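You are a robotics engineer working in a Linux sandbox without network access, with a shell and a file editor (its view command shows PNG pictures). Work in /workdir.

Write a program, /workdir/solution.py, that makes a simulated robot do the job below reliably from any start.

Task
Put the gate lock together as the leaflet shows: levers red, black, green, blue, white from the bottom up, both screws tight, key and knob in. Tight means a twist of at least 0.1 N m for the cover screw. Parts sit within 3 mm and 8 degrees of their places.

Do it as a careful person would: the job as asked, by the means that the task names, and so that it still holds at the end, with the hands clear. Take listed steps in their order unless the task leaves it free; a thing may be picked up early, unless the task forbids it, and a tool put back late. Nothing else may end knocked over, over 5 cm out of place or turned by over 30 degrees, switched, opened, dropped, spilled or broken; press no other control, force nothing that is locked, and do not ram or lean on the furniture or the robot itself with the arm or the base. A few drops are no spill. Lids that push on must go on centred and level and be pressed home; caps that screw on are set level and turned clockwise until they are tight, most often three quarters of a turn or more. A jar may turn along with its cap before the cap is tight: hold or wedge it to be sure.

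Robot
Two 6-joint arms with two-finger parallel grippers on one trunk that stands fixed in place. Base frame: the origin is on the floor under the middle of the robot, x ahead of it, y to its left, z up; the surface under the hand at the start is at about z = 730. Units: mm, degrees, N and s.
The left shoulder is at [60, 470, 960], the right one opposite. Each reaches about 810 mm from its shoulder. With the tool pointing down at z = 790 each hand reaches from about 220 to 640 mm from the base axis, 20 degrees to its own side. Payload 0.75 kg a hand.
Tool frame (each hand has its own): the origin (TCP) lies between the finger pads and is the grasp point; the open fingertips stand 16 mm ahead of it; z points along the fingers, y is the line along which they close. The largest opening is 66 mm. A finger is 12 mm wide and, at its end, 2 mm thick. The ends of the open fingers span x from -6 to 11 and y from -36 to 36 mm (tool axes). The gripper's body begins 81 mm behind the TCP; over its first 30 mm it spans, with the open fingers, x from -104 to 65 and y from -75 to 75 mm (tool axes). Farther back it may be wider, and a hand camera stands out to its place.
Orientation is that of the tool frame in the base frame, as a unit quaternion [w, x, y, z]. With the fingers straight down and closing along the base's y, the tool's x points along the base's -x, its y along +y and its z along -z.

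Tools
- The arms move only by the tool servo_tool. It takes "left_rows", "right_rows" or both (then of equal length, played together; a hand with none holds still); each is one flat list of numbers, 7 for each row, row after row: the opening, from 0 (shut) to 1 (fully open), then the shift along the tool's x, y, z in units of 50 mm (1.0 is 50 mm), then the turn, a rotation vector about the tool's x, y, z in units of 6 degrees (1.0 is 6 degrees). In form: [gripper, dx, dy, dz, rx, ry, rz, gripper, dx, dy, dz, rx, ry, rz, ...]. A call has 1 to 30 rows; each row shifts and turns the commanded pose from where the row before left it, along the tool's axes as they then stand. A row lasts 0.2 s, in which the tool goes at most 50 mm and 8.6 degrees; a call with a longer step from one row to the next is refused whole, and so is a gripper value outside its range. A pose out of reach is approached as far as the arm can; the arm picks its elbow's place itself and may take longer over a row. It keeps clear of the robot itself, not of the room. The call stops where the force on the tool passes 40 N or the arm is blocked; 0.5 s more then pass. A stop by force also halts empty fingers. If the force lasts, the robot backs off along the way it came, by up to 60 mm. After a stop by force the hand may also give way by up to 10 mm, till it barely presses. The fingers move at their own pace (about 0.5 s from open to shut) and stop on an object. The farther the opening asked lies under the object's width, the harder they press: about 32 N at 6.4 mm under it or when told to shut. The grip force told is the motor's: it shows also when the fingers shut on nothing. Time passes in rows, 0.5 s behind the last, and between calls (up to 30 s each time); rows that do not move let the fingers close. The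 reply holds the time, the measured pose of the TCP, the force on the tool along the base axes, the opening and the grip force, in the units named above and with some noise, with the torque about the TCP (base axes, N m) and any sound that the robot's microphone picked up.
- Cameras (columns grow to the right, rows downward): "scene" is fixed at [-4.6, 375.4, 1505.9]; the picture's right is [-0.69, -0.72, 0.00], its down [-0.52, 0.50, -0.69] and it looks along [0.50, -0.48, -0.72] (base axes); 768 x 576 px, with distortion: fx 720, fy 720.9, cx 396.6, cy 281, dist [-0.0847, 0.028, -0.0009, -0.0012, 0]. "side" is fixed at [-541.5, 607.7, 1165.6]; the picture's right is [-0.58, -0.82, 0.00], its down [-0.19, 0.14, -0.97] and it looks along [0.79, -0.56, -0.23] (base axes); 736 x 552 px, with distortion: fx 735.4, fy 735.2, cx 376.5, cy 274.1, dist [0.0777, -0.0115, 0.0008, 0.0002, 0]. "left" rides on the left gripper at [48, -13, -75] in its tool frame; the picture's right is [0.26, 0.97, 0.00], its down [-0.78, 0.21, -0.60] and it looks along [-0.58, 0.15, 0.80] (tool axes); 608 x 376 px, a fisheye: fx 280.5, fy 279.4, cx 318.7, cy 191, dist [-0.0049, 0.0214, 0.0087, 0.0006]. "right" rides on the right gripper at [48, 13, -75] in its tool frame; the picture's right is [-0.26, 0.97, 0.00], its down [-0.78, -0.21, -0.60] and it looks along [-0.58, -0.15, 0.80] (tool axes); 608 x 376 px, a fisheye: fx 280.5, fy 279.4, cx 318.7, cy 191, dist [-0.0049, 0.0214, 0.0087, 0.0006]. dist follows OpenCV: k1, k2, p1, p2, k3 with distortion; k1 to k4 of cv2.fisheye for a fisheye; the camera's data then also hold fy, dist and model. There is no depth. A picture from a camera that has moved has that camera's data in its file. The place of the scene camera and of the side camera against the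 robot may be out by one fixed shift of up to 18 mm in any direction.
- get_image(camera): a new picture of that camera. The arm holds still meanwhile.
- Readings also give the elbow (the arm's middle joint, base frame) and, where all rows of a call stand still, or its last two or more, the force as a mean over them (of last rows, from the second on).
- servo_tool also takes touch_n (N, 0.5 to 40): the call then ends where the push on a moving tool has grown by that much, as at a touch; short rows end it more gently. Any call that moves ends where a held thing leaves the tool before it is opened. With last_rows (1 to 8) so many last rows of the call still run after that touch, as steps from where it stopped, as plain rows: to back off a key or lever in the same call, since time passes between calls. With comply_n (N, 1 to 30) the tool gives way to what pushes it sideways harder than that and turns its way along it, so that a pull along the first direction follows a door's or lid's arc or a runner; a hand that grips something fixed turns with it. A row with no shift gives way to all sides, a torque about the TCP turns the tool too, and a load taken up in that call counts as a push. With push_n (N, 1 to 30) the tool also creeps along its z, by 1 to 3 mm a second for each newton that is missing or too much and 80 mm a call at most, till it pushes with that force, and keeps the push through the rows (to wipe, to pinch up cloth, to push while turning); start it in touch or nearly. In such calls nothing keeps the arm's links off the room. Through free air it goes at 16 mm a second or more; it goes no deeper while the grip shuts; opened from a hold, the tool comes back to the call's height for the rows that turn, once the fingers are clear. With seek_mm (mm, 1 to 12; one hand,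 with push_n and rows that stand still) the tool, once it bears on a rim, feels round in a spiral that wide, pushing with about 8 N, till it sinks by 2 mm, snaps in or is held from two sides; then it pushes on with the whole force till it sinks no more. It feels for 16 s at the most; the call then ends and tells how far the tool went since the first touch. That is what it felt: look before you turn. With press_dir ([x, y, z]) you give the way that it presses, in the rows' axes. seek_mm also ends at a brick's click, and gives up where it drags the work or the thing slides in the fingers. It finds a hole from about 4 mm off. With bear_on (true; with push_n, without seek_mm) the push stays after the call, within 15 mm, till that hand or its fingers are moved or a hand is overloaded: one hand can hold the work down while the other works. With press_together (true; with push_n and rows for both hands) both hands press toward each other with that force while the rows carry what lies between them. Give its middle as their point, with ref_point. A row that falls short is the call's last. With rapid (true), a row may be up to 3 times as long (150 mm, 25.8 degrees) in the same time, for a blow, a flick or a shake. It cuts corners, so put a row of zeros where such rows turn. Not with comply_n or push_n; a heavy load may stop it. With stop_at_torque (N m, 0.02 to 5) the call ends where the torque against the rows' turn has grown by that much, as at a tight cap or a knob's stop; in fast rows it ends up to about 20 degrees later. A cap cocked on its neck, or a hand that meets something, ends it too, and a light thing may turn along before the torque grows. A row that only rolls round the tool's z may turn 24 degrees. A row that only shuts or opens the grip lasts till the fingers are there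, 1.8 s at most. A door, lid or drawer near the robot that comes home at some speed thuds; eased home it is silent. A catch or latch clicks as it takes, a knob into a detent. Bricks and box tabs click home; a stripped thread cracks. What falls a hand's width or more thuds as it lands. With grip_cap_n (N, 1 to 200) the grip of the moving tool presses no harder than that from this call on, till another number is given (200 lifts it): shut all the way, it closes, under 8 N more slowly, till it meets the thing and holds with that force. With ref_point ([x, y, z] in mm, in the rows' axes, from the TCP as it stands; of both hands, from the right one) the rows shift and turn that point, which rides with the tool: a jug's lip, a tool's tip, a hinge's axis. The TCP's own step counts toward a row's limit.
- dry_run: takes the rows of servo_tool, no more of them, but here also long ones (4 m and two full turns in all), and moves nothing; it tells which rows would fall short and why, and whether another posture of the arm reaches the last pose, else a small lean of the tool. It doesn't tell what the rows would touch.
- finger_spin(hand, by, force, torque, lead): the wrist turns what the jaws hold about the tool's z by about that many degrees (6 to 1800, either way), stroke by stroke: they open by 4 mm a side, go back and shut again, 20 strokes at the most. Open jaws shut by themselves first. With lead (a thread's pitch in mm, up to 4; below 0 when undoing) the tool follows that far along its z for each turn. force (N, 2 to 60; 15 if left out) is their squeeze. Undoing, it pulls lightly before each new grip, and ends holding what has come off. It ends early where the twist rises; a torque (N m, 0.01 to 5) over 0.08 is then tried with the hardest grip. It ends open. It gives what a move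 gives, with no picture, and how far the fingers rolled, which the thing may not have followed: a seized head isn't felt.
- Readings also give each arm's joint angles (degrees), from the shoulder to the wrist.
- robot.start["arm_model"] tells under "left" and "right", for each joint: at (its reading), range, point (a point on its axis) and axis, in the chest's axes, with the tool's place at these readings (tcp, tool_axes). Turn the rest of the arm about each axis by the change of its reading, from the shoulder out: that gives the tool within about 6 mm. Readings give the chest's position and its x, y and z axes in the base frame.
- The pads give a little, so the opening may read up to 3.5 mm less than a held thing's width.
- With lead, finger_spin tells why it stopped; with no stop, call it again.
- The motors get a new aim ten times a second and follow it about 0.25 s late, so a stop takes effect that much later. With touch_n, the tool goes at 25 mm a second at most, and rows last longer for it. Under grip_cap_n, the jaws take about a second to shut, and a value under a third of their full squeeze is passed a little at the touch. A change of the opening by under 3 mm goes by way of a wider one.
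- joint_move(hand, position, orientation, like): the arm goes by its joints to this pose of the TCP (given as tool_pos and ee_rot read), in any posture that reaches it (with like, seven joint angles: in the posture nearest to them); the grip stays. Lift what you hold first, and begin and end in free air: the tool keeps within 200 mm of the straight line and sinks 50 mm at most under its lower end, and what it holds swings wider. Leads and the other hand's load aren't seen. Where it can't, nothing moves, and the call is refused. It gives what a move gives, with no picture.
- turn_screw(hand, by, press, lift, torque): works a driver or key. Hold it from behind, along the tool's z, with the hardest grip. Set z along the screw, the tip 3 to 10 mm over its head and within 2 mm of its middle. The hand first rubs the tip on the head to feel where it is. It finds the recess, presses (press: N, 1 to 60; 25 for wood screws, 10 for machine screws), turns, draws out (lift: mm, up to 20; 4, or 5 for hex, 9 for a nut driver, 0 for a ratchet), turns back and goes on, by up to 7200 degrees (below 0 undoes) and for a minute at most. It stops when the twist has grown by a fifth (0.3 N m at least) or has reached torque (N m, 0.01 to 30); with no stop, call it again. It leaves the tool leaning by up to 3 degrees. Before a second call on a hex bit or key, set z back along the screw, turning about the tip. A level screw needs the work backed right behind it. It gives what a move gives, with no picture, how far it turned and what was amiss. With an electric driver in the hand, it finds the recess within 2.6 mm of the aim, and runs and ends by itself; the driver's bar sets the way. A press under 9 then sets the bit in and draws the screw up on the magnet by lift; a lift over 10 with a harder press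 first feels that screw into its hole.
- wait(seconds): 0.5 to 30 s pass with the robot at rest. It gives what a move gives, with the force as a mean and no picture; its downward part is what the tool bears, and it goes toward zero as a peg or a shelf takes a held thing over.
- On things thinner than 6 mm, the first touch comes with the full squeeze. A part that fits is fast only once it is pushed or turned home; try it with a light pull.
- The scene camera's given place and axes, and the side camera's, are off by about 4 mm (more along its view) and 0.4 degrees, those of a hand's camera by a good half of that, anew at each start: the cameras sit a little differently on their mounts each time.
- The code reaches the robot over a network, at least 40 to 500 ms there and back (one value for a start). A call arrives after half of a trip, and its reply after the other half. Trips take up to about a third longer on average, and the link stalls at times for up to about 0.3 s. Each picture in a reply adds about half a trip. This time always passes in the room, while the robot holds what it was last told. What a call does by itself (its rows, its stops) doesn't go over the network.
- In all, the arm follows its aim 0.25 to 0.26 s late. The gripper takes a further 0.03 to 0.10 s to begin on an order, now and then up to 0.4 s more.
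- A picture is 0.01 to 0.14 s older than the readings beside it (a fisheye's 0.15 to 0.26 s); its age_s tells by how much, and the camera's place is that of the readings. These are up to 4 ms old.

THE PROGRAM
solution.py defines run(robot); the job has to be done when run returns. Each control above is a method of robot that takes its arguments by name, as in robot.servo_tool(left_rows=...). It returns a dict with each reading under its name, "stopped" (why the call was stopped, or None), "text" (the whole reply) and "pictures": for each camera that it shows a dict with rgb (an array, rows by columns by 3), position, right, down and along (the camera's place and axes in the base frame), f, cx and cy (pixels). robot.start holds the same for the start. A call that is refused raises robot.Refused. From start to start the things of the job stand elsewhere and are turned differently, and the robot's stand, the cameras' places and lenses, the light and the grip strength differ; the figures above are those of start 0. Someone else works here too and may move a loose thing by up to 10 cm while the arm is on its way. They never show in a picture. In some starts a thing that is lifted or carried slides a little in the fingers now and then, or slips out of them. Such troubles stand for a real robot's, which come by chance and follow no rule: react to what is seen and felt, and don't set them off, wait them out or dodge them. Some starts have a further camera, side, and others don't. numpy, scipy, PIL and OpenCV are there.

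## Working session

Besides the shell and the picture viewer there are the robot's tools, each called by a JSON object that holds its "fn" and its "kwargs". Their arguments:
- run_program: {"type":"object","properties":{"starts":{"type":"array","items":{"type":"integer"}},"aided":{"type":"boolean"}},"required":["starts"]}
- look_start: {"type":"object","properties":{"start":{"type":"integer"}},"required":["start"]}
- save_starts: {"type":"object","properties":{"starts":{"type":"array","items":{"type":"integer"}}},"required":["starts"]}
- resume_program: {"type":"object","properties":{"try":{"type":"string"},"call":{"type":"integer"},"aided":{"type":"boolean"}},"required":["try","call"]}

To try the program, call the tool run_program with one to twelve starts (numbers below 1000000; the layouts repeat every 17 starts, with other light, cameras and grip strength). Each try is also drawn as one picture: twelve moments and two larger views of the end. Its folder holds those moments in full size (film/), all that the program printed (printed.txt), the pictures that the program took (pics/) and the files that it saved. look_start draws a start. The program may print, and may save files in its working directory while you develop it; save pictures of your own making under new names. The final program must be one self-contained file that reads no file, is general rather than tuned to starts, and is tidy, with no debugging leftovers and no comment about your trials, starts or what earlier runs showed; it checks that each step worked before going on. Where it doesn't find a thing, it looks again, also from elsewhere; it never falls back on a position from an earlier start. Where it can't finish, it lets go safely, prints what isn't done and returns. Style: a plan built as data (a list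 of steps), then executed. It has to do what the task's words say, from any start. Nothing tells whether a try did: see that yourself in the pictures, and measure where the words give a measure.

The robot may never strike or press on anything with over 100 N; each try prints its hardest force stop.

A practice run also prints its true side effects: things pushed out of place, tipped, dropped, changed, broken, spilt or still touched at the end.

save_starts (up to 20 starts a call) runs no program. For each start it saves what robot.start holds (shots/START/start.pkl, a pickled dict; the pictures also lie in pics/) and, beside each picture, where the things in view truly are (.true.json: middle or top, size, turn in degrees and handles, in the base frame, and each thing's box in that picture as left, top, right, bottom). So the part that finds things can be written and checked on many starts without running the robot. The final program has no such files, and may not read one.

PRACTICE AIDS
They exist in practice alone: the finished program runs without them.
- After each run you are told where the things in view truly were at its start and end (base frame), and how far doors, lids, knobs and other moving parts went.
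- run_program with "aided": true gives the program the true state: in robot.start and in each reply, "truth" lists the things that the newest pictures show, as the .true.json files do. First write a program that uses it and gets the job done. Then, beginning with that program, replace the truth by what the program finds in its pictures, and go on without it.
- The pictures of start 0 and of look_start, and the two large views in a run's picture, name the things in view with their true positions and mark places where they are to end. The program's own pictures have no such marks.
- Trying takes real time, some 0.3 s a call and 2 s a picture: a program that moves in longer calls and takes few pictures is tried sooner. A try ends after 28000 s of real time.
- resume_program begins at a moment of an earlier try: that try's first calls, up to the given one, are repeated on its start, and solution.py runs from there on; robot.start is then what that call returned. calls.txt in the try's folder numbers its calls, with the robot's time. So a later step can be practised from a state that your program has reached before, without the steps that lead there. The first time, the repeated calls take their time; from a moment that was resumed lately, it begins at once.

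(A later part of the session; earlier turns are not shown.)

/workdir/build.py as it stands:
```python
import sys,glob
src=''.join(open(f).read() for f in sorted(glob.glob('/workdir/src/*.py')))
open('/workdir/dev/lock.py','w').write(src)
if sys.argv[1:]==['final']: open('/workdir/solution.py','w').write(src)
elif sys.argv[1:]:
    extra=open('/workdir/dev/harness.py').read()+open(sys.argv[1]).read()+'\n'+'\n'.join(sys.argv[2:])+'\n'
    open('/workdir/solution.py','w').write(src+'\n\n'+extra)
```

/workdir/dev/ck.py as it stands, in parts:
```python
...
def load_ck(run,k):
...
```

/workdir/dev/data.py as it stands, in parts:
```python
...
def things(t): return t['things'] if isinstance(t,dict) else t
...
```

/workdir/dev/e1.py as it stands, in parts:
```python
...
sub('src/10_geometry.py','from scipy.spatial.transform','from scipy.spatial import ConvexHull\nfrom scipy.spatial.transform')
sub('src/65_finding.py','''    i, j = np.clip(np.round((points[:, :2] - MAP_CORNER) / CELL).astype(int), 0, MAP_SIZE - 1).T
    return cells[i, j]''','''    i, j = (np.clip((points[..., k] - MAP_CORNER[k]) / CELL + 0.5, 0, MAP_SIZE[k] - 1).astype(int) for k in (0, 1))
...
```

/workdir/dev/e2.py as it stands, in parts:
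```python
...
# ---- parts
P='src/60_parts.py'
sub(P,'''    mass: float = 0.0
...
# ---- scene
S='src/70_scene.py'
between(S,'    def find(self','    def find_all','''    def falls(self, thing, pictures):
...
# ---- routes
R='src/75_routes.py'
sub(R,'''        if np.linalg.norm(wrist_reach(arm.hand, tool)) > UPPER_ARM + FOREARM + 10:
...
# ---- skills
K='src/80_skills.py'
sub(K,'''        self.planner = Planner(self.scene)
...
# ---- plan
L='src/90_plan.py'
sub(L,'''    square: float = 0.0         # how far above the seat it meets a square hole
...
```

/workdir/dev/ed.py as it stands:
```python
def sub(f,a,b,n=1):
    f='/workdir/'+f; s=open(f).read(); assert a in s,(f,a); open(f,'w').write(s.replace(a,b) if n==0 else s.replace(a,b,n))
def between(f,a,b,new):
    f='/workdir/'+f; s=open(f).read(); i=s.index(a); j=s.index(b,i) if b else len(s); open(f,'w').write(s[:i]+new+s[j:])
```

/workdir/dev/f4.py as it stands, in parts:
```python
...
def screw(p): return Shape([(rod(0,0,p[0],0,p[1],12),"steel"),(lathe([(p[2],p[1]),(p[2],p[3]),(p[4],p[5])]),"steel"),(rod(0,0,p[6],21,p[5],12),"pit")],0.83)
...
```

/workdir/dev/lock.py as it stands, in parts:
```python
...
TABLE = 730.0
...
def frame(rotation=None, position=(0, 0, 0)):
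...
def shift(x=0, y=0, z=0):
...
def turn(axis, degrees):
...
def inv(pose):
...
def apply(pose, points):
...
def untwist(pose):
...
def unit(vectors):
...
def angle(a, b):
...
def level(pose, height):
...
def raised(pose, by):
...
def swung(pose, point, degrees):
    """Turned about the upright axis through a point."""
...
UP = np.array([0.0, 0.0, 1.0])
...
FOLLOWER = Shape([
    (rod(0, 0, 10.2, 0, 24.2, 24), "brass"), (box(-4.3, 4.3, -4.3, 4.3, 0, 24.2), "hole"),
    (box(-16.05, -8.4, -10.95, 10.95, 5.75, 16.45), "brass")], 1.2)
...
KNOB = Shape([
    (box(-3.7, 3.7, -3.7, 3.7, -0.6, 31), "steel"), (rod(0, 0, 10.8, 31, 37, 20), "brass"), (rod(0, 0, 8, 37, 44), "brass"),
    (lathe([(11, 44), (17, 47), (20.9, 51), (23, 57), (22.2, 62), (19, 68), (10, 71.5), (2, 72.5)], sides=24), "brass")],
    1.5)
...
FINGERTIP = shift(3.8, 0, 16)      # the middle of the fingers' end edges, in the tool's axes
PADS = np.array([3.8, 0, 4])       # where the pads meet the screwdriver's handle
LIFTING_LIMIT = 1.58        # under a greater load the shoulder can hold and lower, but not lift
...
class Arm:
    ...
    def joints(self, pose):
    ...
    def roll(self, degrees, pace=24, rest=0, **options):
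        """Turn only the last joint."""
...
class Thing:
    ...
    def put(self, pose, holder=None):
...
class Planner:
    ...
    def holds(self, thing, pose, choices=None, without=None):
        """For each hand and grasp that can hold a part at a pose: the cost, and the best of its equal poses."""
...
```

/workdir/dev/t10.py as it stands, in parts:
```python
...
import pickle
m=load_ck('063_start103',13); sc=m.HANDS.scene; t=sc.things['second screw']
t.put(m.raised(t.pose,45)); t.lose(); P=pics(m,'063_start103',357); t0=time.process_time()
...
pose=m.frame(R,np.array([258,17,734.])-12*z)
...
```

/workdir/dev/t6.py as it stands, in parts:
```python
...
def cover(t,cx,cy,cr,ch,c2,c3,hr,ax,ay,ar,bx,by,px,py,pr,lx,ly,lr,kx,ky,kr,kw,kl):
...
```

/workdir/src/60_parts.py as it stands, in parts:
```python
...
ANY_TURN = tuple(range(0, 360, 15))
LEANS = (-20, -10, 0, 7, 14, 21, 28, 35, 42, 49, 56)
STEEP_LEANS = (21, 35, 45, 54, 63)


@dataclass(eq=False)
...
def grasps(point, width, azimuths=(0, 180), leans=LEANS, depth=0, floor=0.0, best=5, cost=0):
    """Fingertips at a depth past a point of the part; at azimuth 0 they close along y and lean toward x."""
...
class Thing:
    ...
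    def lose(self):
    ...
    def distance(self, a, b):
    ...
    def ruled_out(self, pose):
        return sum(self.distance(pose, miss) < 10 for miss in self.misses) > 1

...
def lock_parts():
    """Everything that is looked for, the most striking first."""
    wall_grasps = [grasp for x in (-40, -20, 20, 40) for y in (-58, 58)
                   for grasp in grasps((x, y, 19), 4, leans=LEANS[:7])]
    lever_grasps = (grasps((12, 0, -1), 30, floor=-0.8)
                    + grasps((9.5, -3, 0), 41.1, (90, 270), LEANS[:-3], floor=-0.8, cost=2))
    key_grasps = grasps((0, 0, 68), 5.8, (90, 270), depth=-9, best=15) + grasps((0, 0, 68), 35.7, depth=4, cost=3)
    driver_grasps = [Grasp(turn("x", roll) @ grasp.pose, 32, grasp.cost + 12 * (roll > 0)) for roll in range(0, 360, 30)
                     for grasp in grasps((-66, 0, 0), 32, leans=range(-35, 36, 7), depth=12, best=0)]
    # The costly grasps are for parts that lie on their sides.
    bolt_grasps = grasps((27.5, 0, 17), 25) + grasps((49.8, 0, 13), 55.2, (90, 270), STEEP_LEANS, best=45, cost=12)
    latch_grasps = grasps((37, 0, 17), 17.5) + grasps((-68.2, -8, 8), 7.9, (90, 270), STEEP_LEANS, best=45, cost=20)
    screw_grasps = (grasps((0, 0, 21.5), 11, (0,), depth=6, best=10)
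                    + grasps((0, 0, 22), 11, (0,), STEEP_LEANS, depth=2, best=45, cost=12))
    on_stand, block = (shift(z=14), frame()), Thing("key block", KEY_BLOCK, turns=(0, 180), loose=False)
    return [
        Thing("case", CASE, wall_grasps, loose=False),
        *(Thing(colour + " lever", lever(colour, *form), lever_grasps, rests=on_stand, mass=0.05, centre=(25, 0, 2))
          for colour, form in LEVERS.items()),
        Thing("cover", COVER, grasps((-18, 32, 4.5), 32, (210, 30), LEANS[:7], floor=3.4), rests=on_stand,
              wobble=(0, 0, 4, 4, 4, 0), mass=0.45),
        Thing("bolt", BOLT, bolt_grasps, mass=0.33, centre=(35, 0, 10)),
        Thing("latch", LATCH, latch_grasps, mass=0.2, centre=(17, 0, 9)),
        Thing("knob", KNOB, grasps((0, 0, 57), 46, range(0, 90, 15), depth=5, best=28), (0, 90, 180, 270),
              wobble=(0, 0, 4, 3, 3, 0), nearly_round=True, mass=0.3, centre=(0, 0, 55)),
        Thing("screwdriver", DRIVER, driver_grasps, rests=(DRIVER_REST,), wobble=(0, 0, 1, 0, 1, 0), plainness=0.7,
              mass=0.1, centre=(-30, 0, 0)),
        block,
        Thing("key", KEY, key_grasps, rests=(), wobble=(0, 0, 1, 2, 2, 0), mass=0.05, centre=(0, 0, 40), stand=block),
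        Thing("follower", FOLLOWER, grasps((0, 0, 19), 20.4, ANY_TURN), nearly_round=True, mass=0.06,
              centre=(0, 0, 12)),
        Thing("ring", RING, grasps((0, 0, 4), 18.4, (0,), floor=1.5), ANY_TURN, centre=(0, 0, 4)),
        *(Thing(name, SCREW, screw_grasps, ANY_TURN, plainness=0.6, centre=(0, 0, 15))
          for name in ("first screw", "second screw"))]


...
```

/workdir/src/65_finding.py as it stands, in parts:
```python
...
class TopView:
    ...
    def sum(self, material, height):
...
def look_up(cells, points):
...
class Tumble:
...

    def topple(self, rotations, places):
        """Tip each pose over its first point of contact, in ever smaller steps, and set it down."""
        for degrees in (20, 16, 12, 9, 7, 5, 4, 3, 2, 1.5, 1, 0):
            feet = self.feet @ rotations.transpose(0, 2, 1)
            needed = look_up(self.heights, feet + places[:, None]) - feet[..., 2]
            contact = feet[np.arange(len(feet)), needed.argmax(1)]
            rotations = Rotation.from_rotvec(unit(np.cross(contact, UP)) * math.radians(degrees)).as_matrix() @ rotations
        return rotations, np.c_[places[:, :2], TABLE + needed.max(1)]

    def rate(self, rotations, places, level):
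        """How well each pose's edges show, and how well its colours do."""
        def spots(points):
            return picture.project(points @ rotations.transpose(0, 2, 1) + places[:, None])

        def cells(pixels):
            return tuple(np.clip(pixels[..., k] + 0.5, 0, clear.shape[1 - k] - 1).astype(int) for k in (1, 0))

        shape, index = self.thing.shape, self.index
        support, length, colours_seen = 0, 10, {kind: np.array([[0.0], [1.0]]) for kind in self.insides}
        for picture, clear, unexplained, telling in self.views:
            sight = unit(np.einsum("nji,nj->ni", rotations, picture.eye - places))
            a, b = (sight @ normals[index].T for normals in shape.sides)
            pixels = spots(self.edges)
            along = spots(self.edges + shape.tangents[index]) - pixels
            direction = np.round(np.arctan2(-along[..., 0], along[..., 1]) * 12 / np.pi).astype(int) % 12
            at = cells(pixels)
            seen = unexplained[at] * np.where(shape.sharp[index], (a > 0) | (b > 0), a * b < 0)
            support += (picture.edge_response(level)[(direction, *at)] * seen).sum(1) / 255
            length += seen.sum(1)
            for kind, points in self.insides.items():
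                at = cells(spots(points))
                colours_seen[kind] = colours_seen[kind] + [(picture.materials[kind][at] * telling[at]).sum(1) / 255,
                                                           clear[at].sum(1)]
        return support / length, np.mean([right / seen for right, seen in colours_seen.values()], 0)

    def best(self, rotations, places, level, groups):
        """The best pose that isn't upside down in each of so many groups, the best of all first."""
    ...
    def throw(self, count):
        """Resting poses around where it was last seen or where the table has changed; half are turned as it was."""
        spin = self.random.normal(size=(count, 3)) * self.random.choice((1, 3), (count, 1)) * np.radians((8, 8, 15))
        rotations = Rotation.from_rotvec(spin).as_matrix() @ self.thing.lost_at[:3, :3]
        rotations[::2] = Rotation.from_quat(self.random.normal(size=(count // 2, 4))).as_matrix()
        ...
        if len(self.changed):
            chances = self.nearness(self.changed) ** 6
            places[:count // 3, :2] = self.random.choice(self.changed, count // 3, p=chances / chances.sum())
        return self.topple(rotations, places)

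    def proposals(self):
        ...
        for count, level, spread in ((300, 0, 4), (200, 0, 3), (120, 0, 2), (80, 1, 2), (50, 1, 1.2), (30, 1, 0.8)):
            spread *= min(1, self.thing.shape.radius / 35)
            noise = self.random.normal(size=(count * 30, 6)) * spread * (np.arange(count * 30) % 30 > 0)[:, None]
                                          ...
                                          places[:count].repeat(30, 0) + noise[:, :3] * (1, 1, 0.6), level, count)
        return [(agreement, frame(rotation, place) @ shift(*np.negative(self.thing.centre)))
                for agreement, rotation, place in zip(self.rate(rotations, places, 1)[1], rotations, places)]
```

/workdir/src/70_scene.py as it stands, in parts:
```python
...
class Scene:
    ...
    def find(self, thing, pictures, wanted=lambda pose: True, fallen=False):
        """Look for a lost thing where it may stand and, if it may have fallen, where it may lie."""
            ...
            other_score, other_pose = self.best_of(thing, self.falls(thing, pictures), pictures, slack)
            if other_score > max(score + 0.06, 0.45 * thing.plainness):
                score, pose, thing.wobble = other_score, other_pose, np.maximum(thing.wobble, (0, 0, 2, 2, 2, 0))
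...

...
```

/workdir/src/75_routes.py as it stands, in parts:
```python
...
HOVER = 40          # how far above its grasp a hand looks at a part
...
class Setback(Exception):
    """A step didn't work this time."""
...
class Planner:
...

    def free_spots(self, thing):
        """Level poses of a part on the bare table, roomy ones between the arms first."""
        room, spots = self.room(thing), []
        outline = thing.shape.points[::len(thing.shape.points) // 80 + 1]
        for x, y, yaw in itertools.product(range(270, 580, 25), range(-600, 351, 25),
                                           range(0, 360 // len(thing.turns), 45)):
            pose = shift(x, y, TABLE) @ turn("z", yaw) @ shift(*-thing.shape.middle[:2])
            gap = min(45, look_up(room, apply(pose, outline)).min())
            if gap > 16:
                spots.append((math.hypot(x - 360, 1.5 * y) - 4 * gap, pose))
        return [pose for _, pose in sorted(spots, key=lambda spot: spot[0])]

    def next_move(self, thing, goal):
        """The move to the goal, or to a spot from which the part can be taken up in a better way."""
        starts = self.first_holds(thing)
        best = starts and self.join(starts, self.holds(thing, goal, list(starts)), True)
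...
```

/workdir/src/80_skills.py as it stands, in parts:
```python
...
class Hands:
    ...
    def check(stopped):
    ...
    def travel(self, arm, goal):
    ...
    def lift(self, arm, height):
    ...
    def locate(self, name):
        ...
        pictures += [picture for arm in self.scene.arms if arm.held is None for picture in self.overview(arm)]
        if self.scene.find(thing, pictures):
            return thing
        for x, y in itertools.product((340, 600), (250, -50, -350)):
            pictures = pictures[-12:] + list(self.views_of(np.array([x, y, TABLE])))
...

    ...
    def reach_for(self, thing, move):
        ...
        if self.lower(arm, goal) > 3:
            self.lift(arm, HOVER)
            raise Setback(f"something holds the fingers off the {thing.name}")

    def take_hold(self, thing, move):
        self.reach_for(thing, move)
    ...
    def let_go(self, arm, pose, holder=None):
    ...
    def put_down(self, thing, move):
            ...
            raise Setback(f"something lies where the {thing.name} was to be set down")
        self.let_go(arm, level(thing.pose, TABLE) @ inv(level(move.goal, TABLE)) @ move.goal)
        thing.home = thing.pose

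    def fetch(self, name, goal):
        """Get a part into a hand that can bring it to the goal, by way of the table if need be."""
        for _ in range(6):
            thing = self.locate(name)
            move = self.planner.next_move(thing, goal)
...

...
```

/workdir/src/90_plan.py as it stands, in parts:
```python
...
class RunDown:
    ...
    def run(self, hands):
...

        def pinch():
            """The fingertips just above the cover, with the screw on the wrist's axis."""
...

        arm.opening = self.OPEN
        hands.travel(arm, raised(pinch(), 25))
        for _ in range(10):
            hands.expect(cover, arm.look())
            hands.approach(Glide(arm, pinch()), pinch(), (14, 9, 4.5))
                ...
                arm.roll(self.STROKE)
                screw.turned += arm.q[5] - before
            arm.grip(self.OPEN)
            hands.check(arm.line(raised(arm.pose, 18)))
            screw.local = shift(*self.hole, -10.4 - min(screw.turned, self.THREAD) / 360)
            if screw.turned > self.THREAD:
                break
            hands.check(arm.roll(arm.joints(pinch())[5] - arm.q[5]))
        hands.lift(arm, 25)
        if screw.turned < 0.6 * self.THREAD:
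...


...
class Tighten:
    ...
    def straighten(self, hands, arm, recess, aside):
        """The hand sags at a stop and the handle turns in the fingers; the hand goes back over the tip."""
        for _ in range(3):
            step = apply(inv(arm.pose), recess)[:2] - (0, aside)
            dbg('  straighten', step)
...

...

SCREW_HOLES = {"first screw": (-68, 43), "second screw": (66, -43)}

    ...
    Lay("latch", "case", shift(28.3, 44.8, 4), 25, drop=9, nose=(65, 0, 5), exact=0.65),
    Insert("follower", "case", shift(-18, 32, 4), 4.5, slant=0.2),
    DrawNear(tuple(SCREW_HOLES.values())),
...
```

View /workdir/m1.png

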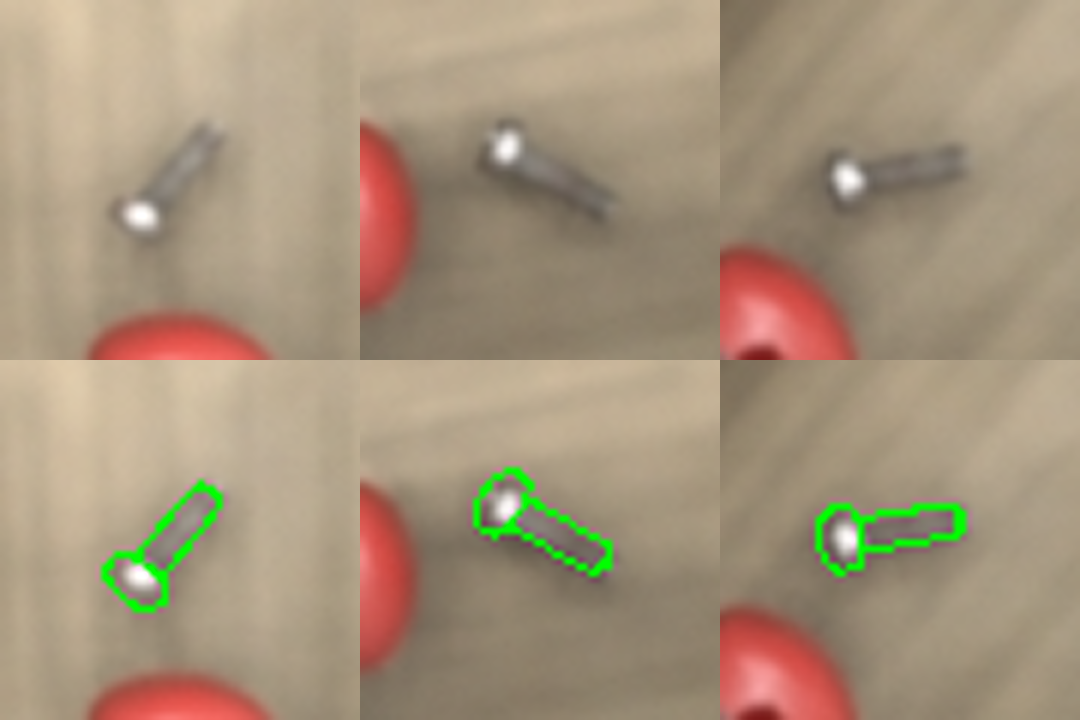

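```bash
cd /workdir/dev; cat > tmp_e.py <<'EOF'
from ed import *
F='src/65_finding.py'
between(F,'''    def topple(self''','''    def rate(self''','''    def topple(self, rotations, places, steps):
        """Tip each pose over its first point of contact by so many degrees, step by step, and set it down."""
        for degrees in (*steps, 0):
            feet = self.feet @ rotations.transpose(0, 2, 1)
            needed = look_up(self.heights, feet + places[:, None]) - feet[..., 2]
            contact = feet[np.arange(len(feet)), needed.argmax(1)]
            rotations = Rotation.from_rotvec(unit(np.cross(contact, UP)) * math.radians(degrees)).as_matrix() @ rotations
        return rotations, np.c_[places[:, :2], TABLE + needed.max(1)]

    def shake(self, rotations, places, spread):
        """Thirty poses around each; those on flat ground come to rest again."""
        noise = self.random.normal(size=(len(places) * 30, 6)) * spread * (np.arange(len(places) * 30) % 30 > 0)[:, None]
        spins = Rotation.from_rotvec(noise[:, 3:] / self.thing.shape.radius * 1.5).as_matrix()
        rotations, places = spins @ rotations.repeat(30, 0), places.repeat(30, 0) + noise[:, :3] * (1, 1, 0.6)
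        flat = np.ptp(look_up(self.heights, self.feet @ rotations.transpose(0, 2, 1) + places[:, None]), axis=1) < 1
        if flat.any():
            rotations[flat], places[flat] = self.topple(rotations[flat], places[flat], (5, 4, 3, 2, 1, 0.5))
        return rotations, places

''')
sub(F,"return self.topple(rotations, places)","return self.topple(rotations, places, (20, 16, 12, 9, 7, 5, 4, 3, 2, 1.5, 1))")
between(F,'''            spread *= min(1''','''        return [(agreement, frame(rotation''','''            shaken = self.shake(rotations[:count], places[:count], spread * min(1, self.thing.shape.radius / 35))
            rotations, places = self.best(*shaken, level, count)
''')
EOF
python3 tmp_e.py; cd ..; python3 build.py; cd dev; cat >> t10.py <<'EOF'
pl=m.Planner(sc); print(m.untwist(sc.things['screwdriver'].pose))
h=pl.holds(t,t.pose,without=sc.things['screwdriver']); print([(a.hand,round(m.angle(g.pose[:3,2],-m.UP)),round(c,1)) for (a,g),(c,_) in h.items()])
t.put(m.shift(60,40)@t.pose)
for yaw in range(0,360,45):
    p=m.swung(t.pose,t.pose[:3,3],yaw); h=pl.holds(t,p); print(yaw,[(a.hand,round(m.angle(g.pose[:3,2],-m.UP)),round(c,1)) for (a,g),(c,_) in h.items()])
EOF
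OMP_NUM_THREADS=1 python3 t10.py
```

```text
[268.73  35.88 774.99   0.     0.    -0.02]
413
   0.55 [253.97  16.99 734.72] [-0.64 -0.76  0.13] 0.43 97
   0.55 [254.38  17.12 734.71] [-0.66 -0.74  0.14] 0.44 100
   0.56 [254.88  17.02 734.71] [-0.65 -0.75  0.14] 0.43 97
   0.55 [254.32  17.01 734.59] [-0.63 -0.76  0.13] 0.41 93
   0.55 [254.34  17.13 734.63] [-0.64 -0.75  0.13] 0.42 96
   0.54 [254.67  17.12 734.61] [-0.65 -0.75  0.13] 0.43 97
   0.55 [255.29  16.77 734.63] [-0.66 -0.74  0.14] 0.45 101
   0.54 [254.16  17.13 734.57] [-0.64 -0.76  0.12] 0.43 98
   0.53 [254.89  17.08 734.83] [-0.63 -0.76  0.15] 0.41 94
   0.55 [255.22  16.5  734.55] [-0.67 -0.73  0.13] 0.45 101
True [255.97  18.81 734.25] [-0.66 -0.74  0.15] 11.932393862
[]
true 0.4301700590028456 97.03462997701584 [254.2   16.39 734.42] [-0.67 -0.72  0.15]
(array([0.61]), array([0.46]))
(array([0.52]), array([0.46]))
(array([0.63]), array([0.55]))
(array([0.57]), array([0.55]))
[ 248.92 -107.21  741.2     3.69    3.08  -95.11]
[]
0 [('left', 63, np.float64(7.1)), ('left', 54, np.float64(7.2)), ('right', 54, np.float64(8.3)), ('right', 63, np.float64(8.3)), ('left', 45, np.float64(9.3)), ('right', 45, np.float64(9.8))]
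45 [('left', 63, np.float64(7.3)), ('right', 54, np.float64(7.3)), ('right', 63, np.float64(7.7)), ('left', 54, np.float64(9.7))]
90 [('right', 54, np.float64(7.4)), ('left', 63, np.float64(7.5)), ('right', 63, np.float64(7.6)), ('right', 45, np.float64(7.6))]
135 [('left', 63, np.float64(7.0)), ('left', 54, np.float64(7.0)), ('left', 45, np.float64(7.7))]
180 [('left', 45, np.float64(6.7)), ('left', 54, np.float64(6.8)), ('left', 63, np.float64(7.0))]
225 [('left', 45, np.float64(7.1)), ('left', 54, np.float64(7.3)), ('left', 63, np.float64(7.6))]
270 [('left', 63, np.float64(9.7))]
315 []
```

```bash
cd /workdir/dev; cat > tmp_e.py <<'EOF'
from ed import *
F='src/60_parts.py'
sub(F,"STEEP_LEANS = (21, 35, 45, 54, 63)\n","STEEP_LEANS = (21, 35, 45, 54, 63)\nCROSS_LEANS = (82, 100, 118)     # from above on a part that has fallen over\n")
sub(F,"return sum(self.distance(pose, miss) < 10 for miss in self.misses) > 1","return sum(self.distance(pose, miss) < 10 and pose[:3, 2] @ miss[:3, 2] > 0.85 for miss in self.misses) > 1")
sub(F,'''    key_grasps = grasps((0, 0, 68), 5.8, (90, 270), depth=-9, best=15) + grasps((0, 0, 68), 35.7, depth=4, cost=3)
''','')
sub(F,'''                    + grasps((0, 0, 22), 11, (0,), STEEP_LEANS, depth=2, best=45, cost=12))
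''','''                    + grasps((0, 0, 22), 11, (0,), STEEP_LEANS + CROSS_LEANS, depth=2, best=54, cost=12))
    key_grasps = (grasps((0, 0, 68), 5.8, (90, 270), depth=-9, best=15) + grasps((0, 0, 68), 35.7, depth=4, cost=3)
                  + grasps((0, 0, 68), 35.7, leans=STEEP_LEANS + CROSS_LEANS, depth=0.5, best=54, cost=12))
    knob_grasps = (grasps((0, 0, 57), 46, range(0, 90, 15), depth=5, best=28)
                   + grasps((0, 0, 57), 46, range(0, 90, 30), (70, 88), depth=5, best=54, cost=12))
    follower_grasps = (grasps((0, 0, 19), 20.4, ANY_TURN)
                       + grasps((0, 0, 22), 20.4, ANY_TURN, (63, *CROSS_LEANS), depth=4, best=54, cost=18))
''')
sub(F,'''Thing("knob", KNOB, grasps((0, 0, 57), 46, range(0, 90, 15), depth=5, best=28), (0, 90, 180, 270),
              wobble=(0, 0, 4, 3, 3, 0), nearly_round=True, mass=0.3, centre=(0, 0, 55)),''','''Thing("knob", KNOB, knob_grasps, (0, 90, 180, 270), wobble=(0, 0, 4, 3, 3, 0), nearly_round=True, mass=0.3,
              centre=(0, 0, 55)),''')
sub(F,'''Thing("follower", FOLLOWER, grasps((0, 0, 19), 20.4, ANY_TURN), nearly_round=True, mass=0.06,
              centre=(0, 0, 12)),''','''Thing("follower", FOLLOWER, follower_grasps, nearly_round=True, mass=0.06, centre=(0, 0, 12)),''')
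F='src/75_routes.py'
between(F,'''    def free_spots(self''','''        return [pose for _, pose in sorted(spots''','''    def free_spots(self, thing):
        """Poses of a part on the bare table, upright or as it has fallen; roomy ones between the arms first."""
        room, spots, shape = self.room(thing), [], thing.shape
        outline = shape.points[::len(shape.points) // 80 + 1]
        rests = [turn("z", yaw) @ shift(*-shape.middle[:2]) for yaw in range(0, 360 // len(thing.turns), 45)]
        if thing.pose[2, 2] < 0.7:
            fallen = frame(thing.pose[:3, :3]) @ shift(*-shape.middle)
            rests += [turn("z", yaw) @ raised(fallen, -apply(fallen, shape.corners)[:, 2].min())
                      for yaw in range(0, 360, 60)]
        for x, y, rest in itertools.product(range(270, 580, 25), range(-600, 351, 25), rests):
            pose = shift(x, y, TABLE) @ rest
            gap = min(45, look_up(room, apply(pose, outline)).min())
            if gap > 16:
                spots.append((math.hypot(x - 360, 1.5 * y) - 4 * gap, pose))
''')
F='src/80_skills.py'
sub(F,"self.let_go(arm, level(thing.pose, TABLE) @ inv(level(move.goal, TABLE)) @ move.goal)","self.let_go(arm, shift(*(thing.pose - move.goal)[:2, 3]) @ move.goal)")
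sub(F,'''            self.lift(arm, HOVER)
            thing.lose()
            raise Setback(f"the fingers missed''','''            self.lift(arm, HOVER)
            thing.misses.append(thing.pose)
            thing.lose()
            raise Setback(f"the fingers missed''')
sub(F,'''        if self.scene.find(thing, pictures):
            return thing
        for x, y in''','''        if self.scene.find(thing, pictures, fallen=thing.loose and thing.lost_at is not None):
            return thing
        for x, y in''')
sub('src/70_scene.py',"max(score + 0.06, 0.45 * thing.plainness)","max(score + 0.03, 0.45 * thing.plainness)")
F='src/90_plan.py'
sub(F,'''        for _ in range(3):
            step = apply(inv(arm.pose), recess)''','''        for _ in range(6):
            step = apply(inv(arm.pose), recess)''')
sub(F,'''        arm.opening = self.OPEN
        hands.travel(arm, raised(pinch(), 25))
        for _ in range(10):
''','''        arm.opening, misses = self.OPEN, 0
        hands.travel(arm, raised(pinch(), 25))
        while screw.turned < self.THREAD and misses < 2:
''')
sub(F,'''                screw.turned += arm.q[5] - before
''','''                screw.turned += max(arm.q[5] - before, self.STROKE / 3)
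            else:
                misses += 1
''')
sub(F,'''            if screw.turned > self.THREAD:
                break
            hands.check(arm.roll(arm.joints(pinch())[5] - arm.q[5]))
''','''            if screw.turned < self.THREAD:
                hands.check(arm.roll(arm.joints(pinch())[5] - arm.q[5]))
''')
EOF
python3 tmp_e.py; cd ..; python3 build.py; cd dev; cat > t11.py <<'EOF'
from t1 import *
m=load_ck('063_start103',13); sc=m.HANDS.scene; pl=m.Planner(sc); cover=sc.things['cover']; case=sc.things['case']
def show(mv): return mv and f'{mv.arm.hand[0]}{m.angle(mv.grasp.pose[:3,2],-m.UP):.0f}{"F" if mv.final else ("u" if mv.goal[2,2]>.9 else "l")}/{mv.cost:.0f}'
for name,att,goal in (('second screw',m.turn('y',82),cover.pose@m.shift(66,-43,-8)),('key',m.turn('y',90),cover.pose@m.shift(2,-36,-16)),('knob',m.turn('y',70.2),cover.pose@m.shift(-18,32,-18)),('follower',m.turn('y',90)@m.turn('z',50),m.shift(400,-400,734)@m.turn('z',-90))):
  t=sc.things[name]
  for xy in ((255,17),(450,60),(600,100)):
    out=[]; t0=time.process_time()
    for yaw in (228,288,348,48,108,168):
        a=m.turn('z',yaw)@att@m.shift(*-t.shape.middle); p=m.shift(*xy,730-m.apply(a,t.shape.corners)[:,2].min())@a
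        t.put(p); out.append(show(pl.next_move(t,goal)))
    print(name,xy,out,round(time.process_time()-t0),flush=True)
  t.put(None)
EOF
OMP_NUM_THREADS=1 timeout 400 python3 t11.py
```

```text
second screw (255, 17) ['l118l/32', 'l82l/19', 'l54F/15', 'l45F/14', 'l63F/21', 'l82l/17'] 143
second screw (450, 60) ['l54F/15', 'r54F/16', 'l82l/16', 'l54F/15', 'l45F/14', 'l45F/14'] 91
second screw (600, 100) [None, 'l100l/23', 'l100l/25', 'l82l/18', 'l45F/15', 'l54F/18'] 54
key (255, 17) [None, None, None, 'l56F/14', None, 'l100l/23'] 4
key (450, 60) ['r56u/17', 'l100l/22', None, None, 'l45F/14', 'l45F/14'] 5
key (600, 100) [None, None, None, None, None, None] 0
knob (255, 17) [None, 'r42F/4', 'l42F/7', 'l42F/2', 'l49F/8', 'r70F/15'] 4
knob (450, 60) ['l42F/3', 'r35F/5', 'r70F/22', 'l49F/3', 'l42F/3', 'l42F/3'] 3
knob (600, 100) [None, None, None, 'l56F/11', 'l35F/5', 'l42F/4'] 2
follower (255, 17) [None, 'l100l/31', 'l56u/12', 'l49u/8', 'l49u/12', 'l100l/30'] 10
follower (450, 60) ['r56F/13', 'r56F/13', 'l82l/23', 'l49u/8', 'l49u/8', 'l49u/8'] 13
follower (600, 100) [None, 'l118l/38', 'l118l/38', 'l82l/26', 'l49u/9', 'l56u/13'] 15
```

```bash
cd /workdir; ls; ls dev runs | head -100; wc -l src/*
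```

```text
build.py
dev
m1.png
m2.png
m3.png
pics
runs
shots
solution.py
src
start0
dev:
__pycache__
b1.py
b2.py
b3.py
b4.py
b5.py
bl_043_start18.pkl
bl_043_start21.pkl
bl_043_start31.pkl
bundle.py
c1.py
c2.py
c3.py
c4.py
cal.pkl
cam.py
caseD.pkl
caseT.pkl
cf1.py
ck.py
colours.pkl
d1.py
d1.txt
d2.py
d2.txt
data.py
dry.py
e1.py
e2.py
e3.py
e4.py
e5.py
ed.py
ex.py
f1.py
f2.py
f3.py
f4.py
ff1.py
ff2.py
ff3.py
ff4.py
ff5.py
ff6.py
ff7.py
g1.py
g2.py
g3.py
g4.py
g5.py
h1.py
harness.py
k1.py
k2.py
k3.py
k4.py
kin.py
l1.py
l2.py
l3.py
l4.py
lg.sh
lock.py
m1.py
mf.py
mfa.txt
models0.py
mont.py
n1.py
n10.py
n2.py
n3.py
n4.py
n5.py
n6.py
n7.py
n8.py
n9.py
o1
o2
openmask.pkl
p1.py
p2.py
p3.py
pf.py
r13.py
rackT.pkl
rect.py
s1.py
sc0.pkl
sc1.pkl
sc1.py
sc10.pkl
sc11.pkl
sc12.pkl
sc13.pkl
sc14.pkl
sc15.pkl
sc16.pkl
   160 src/10_geometry.py
   138 src/20_shapes.py
   109 src/25_models.py
   211 src/30_vision.py
   254 src/50_arm.py
    72 src/55_calibration.py
   149 src/60_parts.py
   292 src/65_finding.py
   215 src/70_scene.py
   242 src/75_routes.py
   343 src/80_skills.py
   394 src/90_plan.py
  2579 total
```

```bash
cd /workdir; cat src/75_routes.py
```

```text
# ---------------------------------------------------------------- choosing hands, grasps and ways

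HOVER = 40          # how far above its grasp a hand looks at a part
RELEASE = 5         # how much wider than the part the fingers open inside the case
MEETING = shift(380, 0, 940)    # where one hand gives a thing to the other
BACK_OFF = 80       # from how far the other hand comes for it


class Setback(Exception):
    """A step didn't work this time."""


@dataclass
class Move:
    """One hand takes a part by a grasp and brings it to a pose."""
    arm: Arm
    grasp: Grasp
    start: np.ndarray
    goal: np.ndarray
    cost: float
    final: bool


class Planner:
    def __init__(self, scene):
        self.scene = scene

    def pose_cost(self, arm, tool, grasp, payload, solids):
        """How awkward a hand's pose is; infinite where it is out of reach or has no room."""
        tilt = abs(tool[2, 1])
        if tilt > 0.8 or tool[2, 2] > 0 or np.linalg.norm(wrist_reach(arm.hand, tool)) > UPPER_ARM + FOREARM + 10:
            return math.inf
        qs = np.array([arm.joints(raised(tool, by)) for by in (0, HOVER)])
        margin = min((qs - JOINT_LOW).min(), (JOINT_HIGH - qs).min()) + grasp.leeway
        if margin < 1.5:
            return math.inf
        points = apply(raised(tool, 1.5), hand_points(grasp.width + RELEASE))
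        if points[:, 2].min() < TABLE - grasp.leeway:
            return math.inf
        room = grasp.leeway + self.scene.clearance(points, solids, 10)
        overload = max(0, arm.load(tool, payload) + 0.04 - LIFTING_LIMIT)
        return math.inf if room < 0.3 else 8 / margin + 2 / room + (qs[0, 5] / 150) ** 2 + 30 * overload + 10 * tilt**2

    def holds(self, thing, pose, choices=None, without=None):
        """For each hand and grasp that can hold a part at a pose: the cost, and the best of its equal poses."""
        solids, found = self.scene.obstacles(thing, without), {}
        poses = [pose @ turn("z", degrees) for degrees in thing.turns]
        for arm, grasp in choices or itertools.product(self.scene.arms, thing.grasps):
            payload = thing.payload(inv(grasp.pose))
            costs = [self.pose_cost(arm, pose @ grasp.pose, grasp, payload, solids) for pose in poses]
            if min(costs) < math.inf:
                found[arm, grasp] = min(costs) + grasp.cost / 2, poses[int(np.argmin(costs))]
        return dict(sorted(found.items(), key=lambda item: item[1][0]))

    def first_holds(self, thing):
        """How a part can be taken where it is; if it is in a hand already, that hold alone."""
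        if isinstance(thing.holder, Arm):
            return {(thing.holder, Grasp(inv(thing.local), thing.holder.held_width, leeway=2.5)): (0, thing.pose)}
        return self.holds(thing, thing.pose)

    @staticmethod
    def join(starts, goals, final=False):
        moves = [Move(*key, start, goals[key][1], cost + goals[key][0], final)
                 for key, (cost, start) in starts.items() if key in goals]
        return min(moves, key=lambda move: move.cost, default=None)

    def room(self, thing):
        """A map of how much bare table there is around each place, for a part."""
        return gaps(~self.scene.clutter.bare | footprints(self.scene.solids(thing)))

    def free_spots(self, thing):
        """Poses of a part on the bare table, upright or as it has fallen; roomy ones between the arms first."""
        room, spots, shape = self.room(thing), [], thing.shape
        outline = shape.points[::len(shape.points) // 80 + 1]
        rests = [turn("z", yaw) @ shift(*-shape.middle[:2]) for yaw in range(0, 360 // len(thing.turns), 45)]
        if thing.pose[2, 2] < 0.7:
            fallen = frame(thing.pose[:3, :3]) @ shift(*-shape.middle)
            rests += [turn("z", yaw) @ raised(fallen, -apply(fallen, shape.corners)[:, 2].min())
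                      for yaw in range(0, 360, 60)]
        for x, y, rest in itertools.product(range(270, 580, 25), range(-600, 351, 25), rests):
            pose = shift(x, y, TABLE) @ rest
            gap = min(45, look_up(room, apply(pose, outline)).min())
            if gap > 16:
                spots.append((math.hypot(x - 360, 1.5 * y) - 4 * gap, pose))
        return [pose for _, pose in sorted(spots, key=lambda spot: spot[0])]

    def next_move(self, thing, goal):
        """The move to the goal, or to a spot from which the part can be taken up in a better way."""
        starts = self.first_holds(thing)
        best = starts and self.join(starts, self.holds(thing, goal, list(starts)), True)
        if not starts or best and best.cost < 8:
            return best or None
        goals = self.holds(thing, goal)
        spots = self.free_spots(thing) if goals else []
        if best:
            return self.by_way_of(thing, spots[:60], starts, goals, 5, best.cost - 4) or best
        return self.by_way_of(thing, spots, starts, goals, 5) or self.by_way_of(thing, spots, starts, goals, None)

    def by_way_of(self, thing, spots, starts, goals, choices, least=math.inf):
        """The move to the spot from which the part is best taken on, with so many of the best holds at each end."""
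        best, chances = None, 60
        for spot in spots:
            first = self.join(starts, self.holds(thing, spot, list(starts)[:choices]))
            second = first and self.join(self.holds(thing, spot, list(goals)[:choices]), goals)
            if second and first.cost + second.cost < least:
                best, least = first, first.cost + second.cost
            chances -= best is not None
            if not chances:
                break
        return best

    def move_aside(self, thing, away_from=None):
        """The move of a part to a free spot."""
        starts = self.first_holds(thing)
        spots = [spot for spot in (self.free_spots(thing) if starts else [])
                 if away_from is None or thing.distance(spot, away_from) > thing.shape.radius + 60]
        moves = (self.join(starts, self.holds(thing, spot, list(starts))) for spot in spots)
        return min(itertools.islice(filter(None, moves), 8), key=lambda move: move.cost, default=None)

    def blocker(self, thing):
        """A loose part without which the hands could get at this one."""
        loose = [other for other in self.scene.things.values()
                 if other is not thing and other.loose and other.holder is None and other.pose is not None
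                 and other.shape is not DRIVER]
        for other in sorted(loose, key=lambda other: other.distance(other.pose, thing.pose))[:4]:
            if self.holds(thing, thing.pose, without=other):
                return other
        return None

    def slide(self, thing, cost, limit):
        """The cheapest shift of a thing over the table that runs into nothing and keeps it near its home."""
        points, solids = apply(thing.pose, thing.shape.points[::5]), self.scene.obstacles(thing)
        least, steps = self.scene.clearance(points, solids, 6) - 0.5, [np.zeros(3)]
        for x, y in circle(0, 0, 1, 24):
            for step in np.outer(np.arange(4, 100, 4), (x, y, 0)):
                if self.scene.clearance(points + step, solids, 6) < least:
                    break
                if thing.distance(shift(*step) @ thing.pose, thing.home) < limit:
                    steps.append(step)
        return min(steps, key=lambda step: cost(step) + 0.1 * np.linalg.norm(step))

    def step_away(self, other, thing):
        """The shift that takes one thing a finger's room off another."""
        middle = apply(thing.pose, [thing.shape.middle])
        return self.slide(other, lambda step: -self.scene.clearance(middle - step, [(other.shape, other.pose)], 45), 100)

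    def viewpoints(self, arm, point):
        """Poses from which a hand's camera looks down on a place from three sides."""
        for yaw in bearing(arm.hand, point) + np.array([-40, 40, 0]):
            poses = [shift(*point[:2], TABLE) @ turn("z", yaw) @ turn("y", lean) @ DOWN @ shift(25, 0, -210)
                     for lean in (15, 0, -15, -30, -40)]
            yield from [pose for pose in poses if joint_margin(arm.hand, pose) > 5 and pose[0, 3] < 560][:1]

    def driver_arm(self):
        """The arm that is best placed to raise the screwdriver and to work on the case."""
        case, driver = self.scene.things["case"], self.scene.things["screwdriver"]
        return min(self.scene.arms, key=lambda arm: reach(arm.hand, case.pose[:3, 3])
                   + reach(arm.hand, apply(driver.home, DRIVER_TIP)))

    @staticmethod
    def stance(arms, head, length):
        """The hand that can stand most upright with its TCP so far over a screw's head, and its axes there."""
        for lean in range(25):
            for arm in sorted(arms, key=lambda arm: reach(arm.hand, head)):
                axes = turn("z", bearing(arm.hand, head)) @ turn("y", -lean) @ DOWN
                if arm.joints(shift(*head + 14 * UP) @ axes @ shift(z=-length))[2] > 27:
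                    return arm, axes
        raise Setback("the screw is out of reach")

    def side_view(self, arm, screw):
        """The nearest pose from which a hand's camera sees a screw's head from the side."""
        head, solids = apply(screw.pose, SCREW_HEAD), self.scene.obstacles()
        others = self.scene.obstacles(screw.holder, self.scene.things["screwdriver"])
        stands = ((250, 35), (280, 35), (310, 35), (340, 35), (340, 25), (380, 25), (420, 25))
        for (distance, lean), azimuth in itertools.product(stands, (0, 15, -15, 30, -30, 45, -45)):
            pose = (shift(*head) @ turn("z", bearing(arm.hand, head) + azimuth) @ turn("y", -lean) @ DOWN
                    @ shift(distance / 2, 0, -0.866 * distance) @ shift(*-arm.mount[:3, 3]))
            back = shift(*-100 * unit((head - SHOULDERS[arm.hand]) * (1, 1, 0)) + 30 * UP) @ pose
            points = np.concatenate([apply(place, hand_points(OPENING)) for place in (pose, back)])
            sight = np.linspace(head, apply(pose, arm.mount[:3, 3]), 40)
            if (min(joint_margin(arm.hand, pose), joint_margin(arm.hand, back)) > 4
                    and self.scene.clearance(points, solids, 20) > 15 and self.scene.clearance(sight, others, 9) > 8):
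                return pose, back
        raise Setback("the other hand can't get a look at the screw")

    def meeting(self, thing, taker, choices):
        """The pose above the table at which a held thing is best handed over, and the taker's grasp."""
        giver, options = thing.holder, []
        side, own = np.sign(SHOULDERS[giver.hand][1]), apply(inv(thing.local), hand_points(giver.width + 20))
        for grasp in choices:
            other = apply(grasp.pose, hand_points(grasp.width + 20))
            gap = np.linalg.norm(own[:, None] - other, axis=2).min()
            for lean, roll in itertools.product((30, 45, 60), range(0, 360, 30)) if gap > 15 else ():
                pose = MEETING @ turn("x", -side * lean) @ DOWN @ turn("z", roll) @ thing.local
                margin = min(joint_margin(arm.hand, pose @ hold @ shift(z=-back))
                             for arm, hold in ((giver, inv(thing.local)), (taker, grasp.pose)) for back in (0, BACK_OFF))
                across = side * (pose @ grasp.pose)[1, 2]
                options.append((min(margin, 30) + min(gap, 40) + 40 * across - grasp.cost, pose, grasp))
        return max(options, key=lambda option: option[0])[1:]

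    @staticmethod
    def swing(tool, tip):
        """Poses that turn a hand upright over the origin, where the tip of the screwdriver in it stays."""
        length, start = np.linalg.norm(tip - PADS), math.degrees(math.atan2(*(tip - PADS)[::2]))
        lean = untwist(inv(tool) @ upright(tool))[3:]
        return [frame(tool[:3, :3]) @ twist(np.r_[0, 0, 0, k * lean])
                @ shift(*-PADS - apply(turn("y", (1 - k) * start), (0, tip[1], length)))
                for k in np.linspace(0, 1, 2 + int(abs(start) / 7))]

    def route(self, arm, goal):
        """Joint angles that lead up, across and down to the goal, clear of everything."""
        points = hand_points(arm.width)[::3]
        if arm.held is not None:
            points = np.r_[points, apply(arm.held.local, arm.held.shape.points[::12])]
        solids, ends = self.scene.obstacles(arm.held), (arm.pose, goal)
        lows = [apply(pose, points)[:, 2].min() for pose in ends]
        for height in range(50, 200, 15):
            tops = [raised(pose, max(0, TABLE + height - low)) for pose, low in zip(ends, lows)]
            across = np.linspace(*(arm.joints(pose) for pose in tops), 14)
            swept = np.concatenate([apply(arm.true_pose(q), points) for q in across])
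            if self.scene.clearance(swept, solids, 15) > 14 and swept[:, 2].min() > TABLE + 25:
                break
        up, down = ([arm.joints(raised(pose, by)) for by in np.arange(0, top[2, 3] - pose[2, 3], 30)]
                    for pose, top in zip(ends, tops))
        return up[1:] + [across[0], across[-1]] + down[::-1]

    def peek(self, arm, pose, base):
        """A pose beside the given one, no heavier to hold, from which the base shows past the part in the hand."""
        def showing(tool):
            camera, points = tool @ arm.mount, apply(base.pose, base.shape.points[::4])
            x, y, z = apply(inv(camera), points).T
            seen = (np.abs(x) < 1.4 * z) & (np.abs(y) < 0.75 * z)
            for shape, place in [(arm.held.shape, tool @ arm.held.local), *finger_shadows(tool, arm.width)]:
                seen &= ~shape.hides(apply(inv(place), camera[:3, 3]), apply(inv(place), points))
            return seen.sum()

        heaviest = max(LIFTING_LIMIT, arm.load(pose, arm.lag.payload) - 0.03)
        poses = [shift(x, y) @ pose for x, y in circle(0, 0, 110, 16)]
        return max((pose for pose in poses if joint_margin(arm.hand, pose) > 3
                    and arm.load(pose, arm.lag.payload) < heaviest), key=showing)
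```

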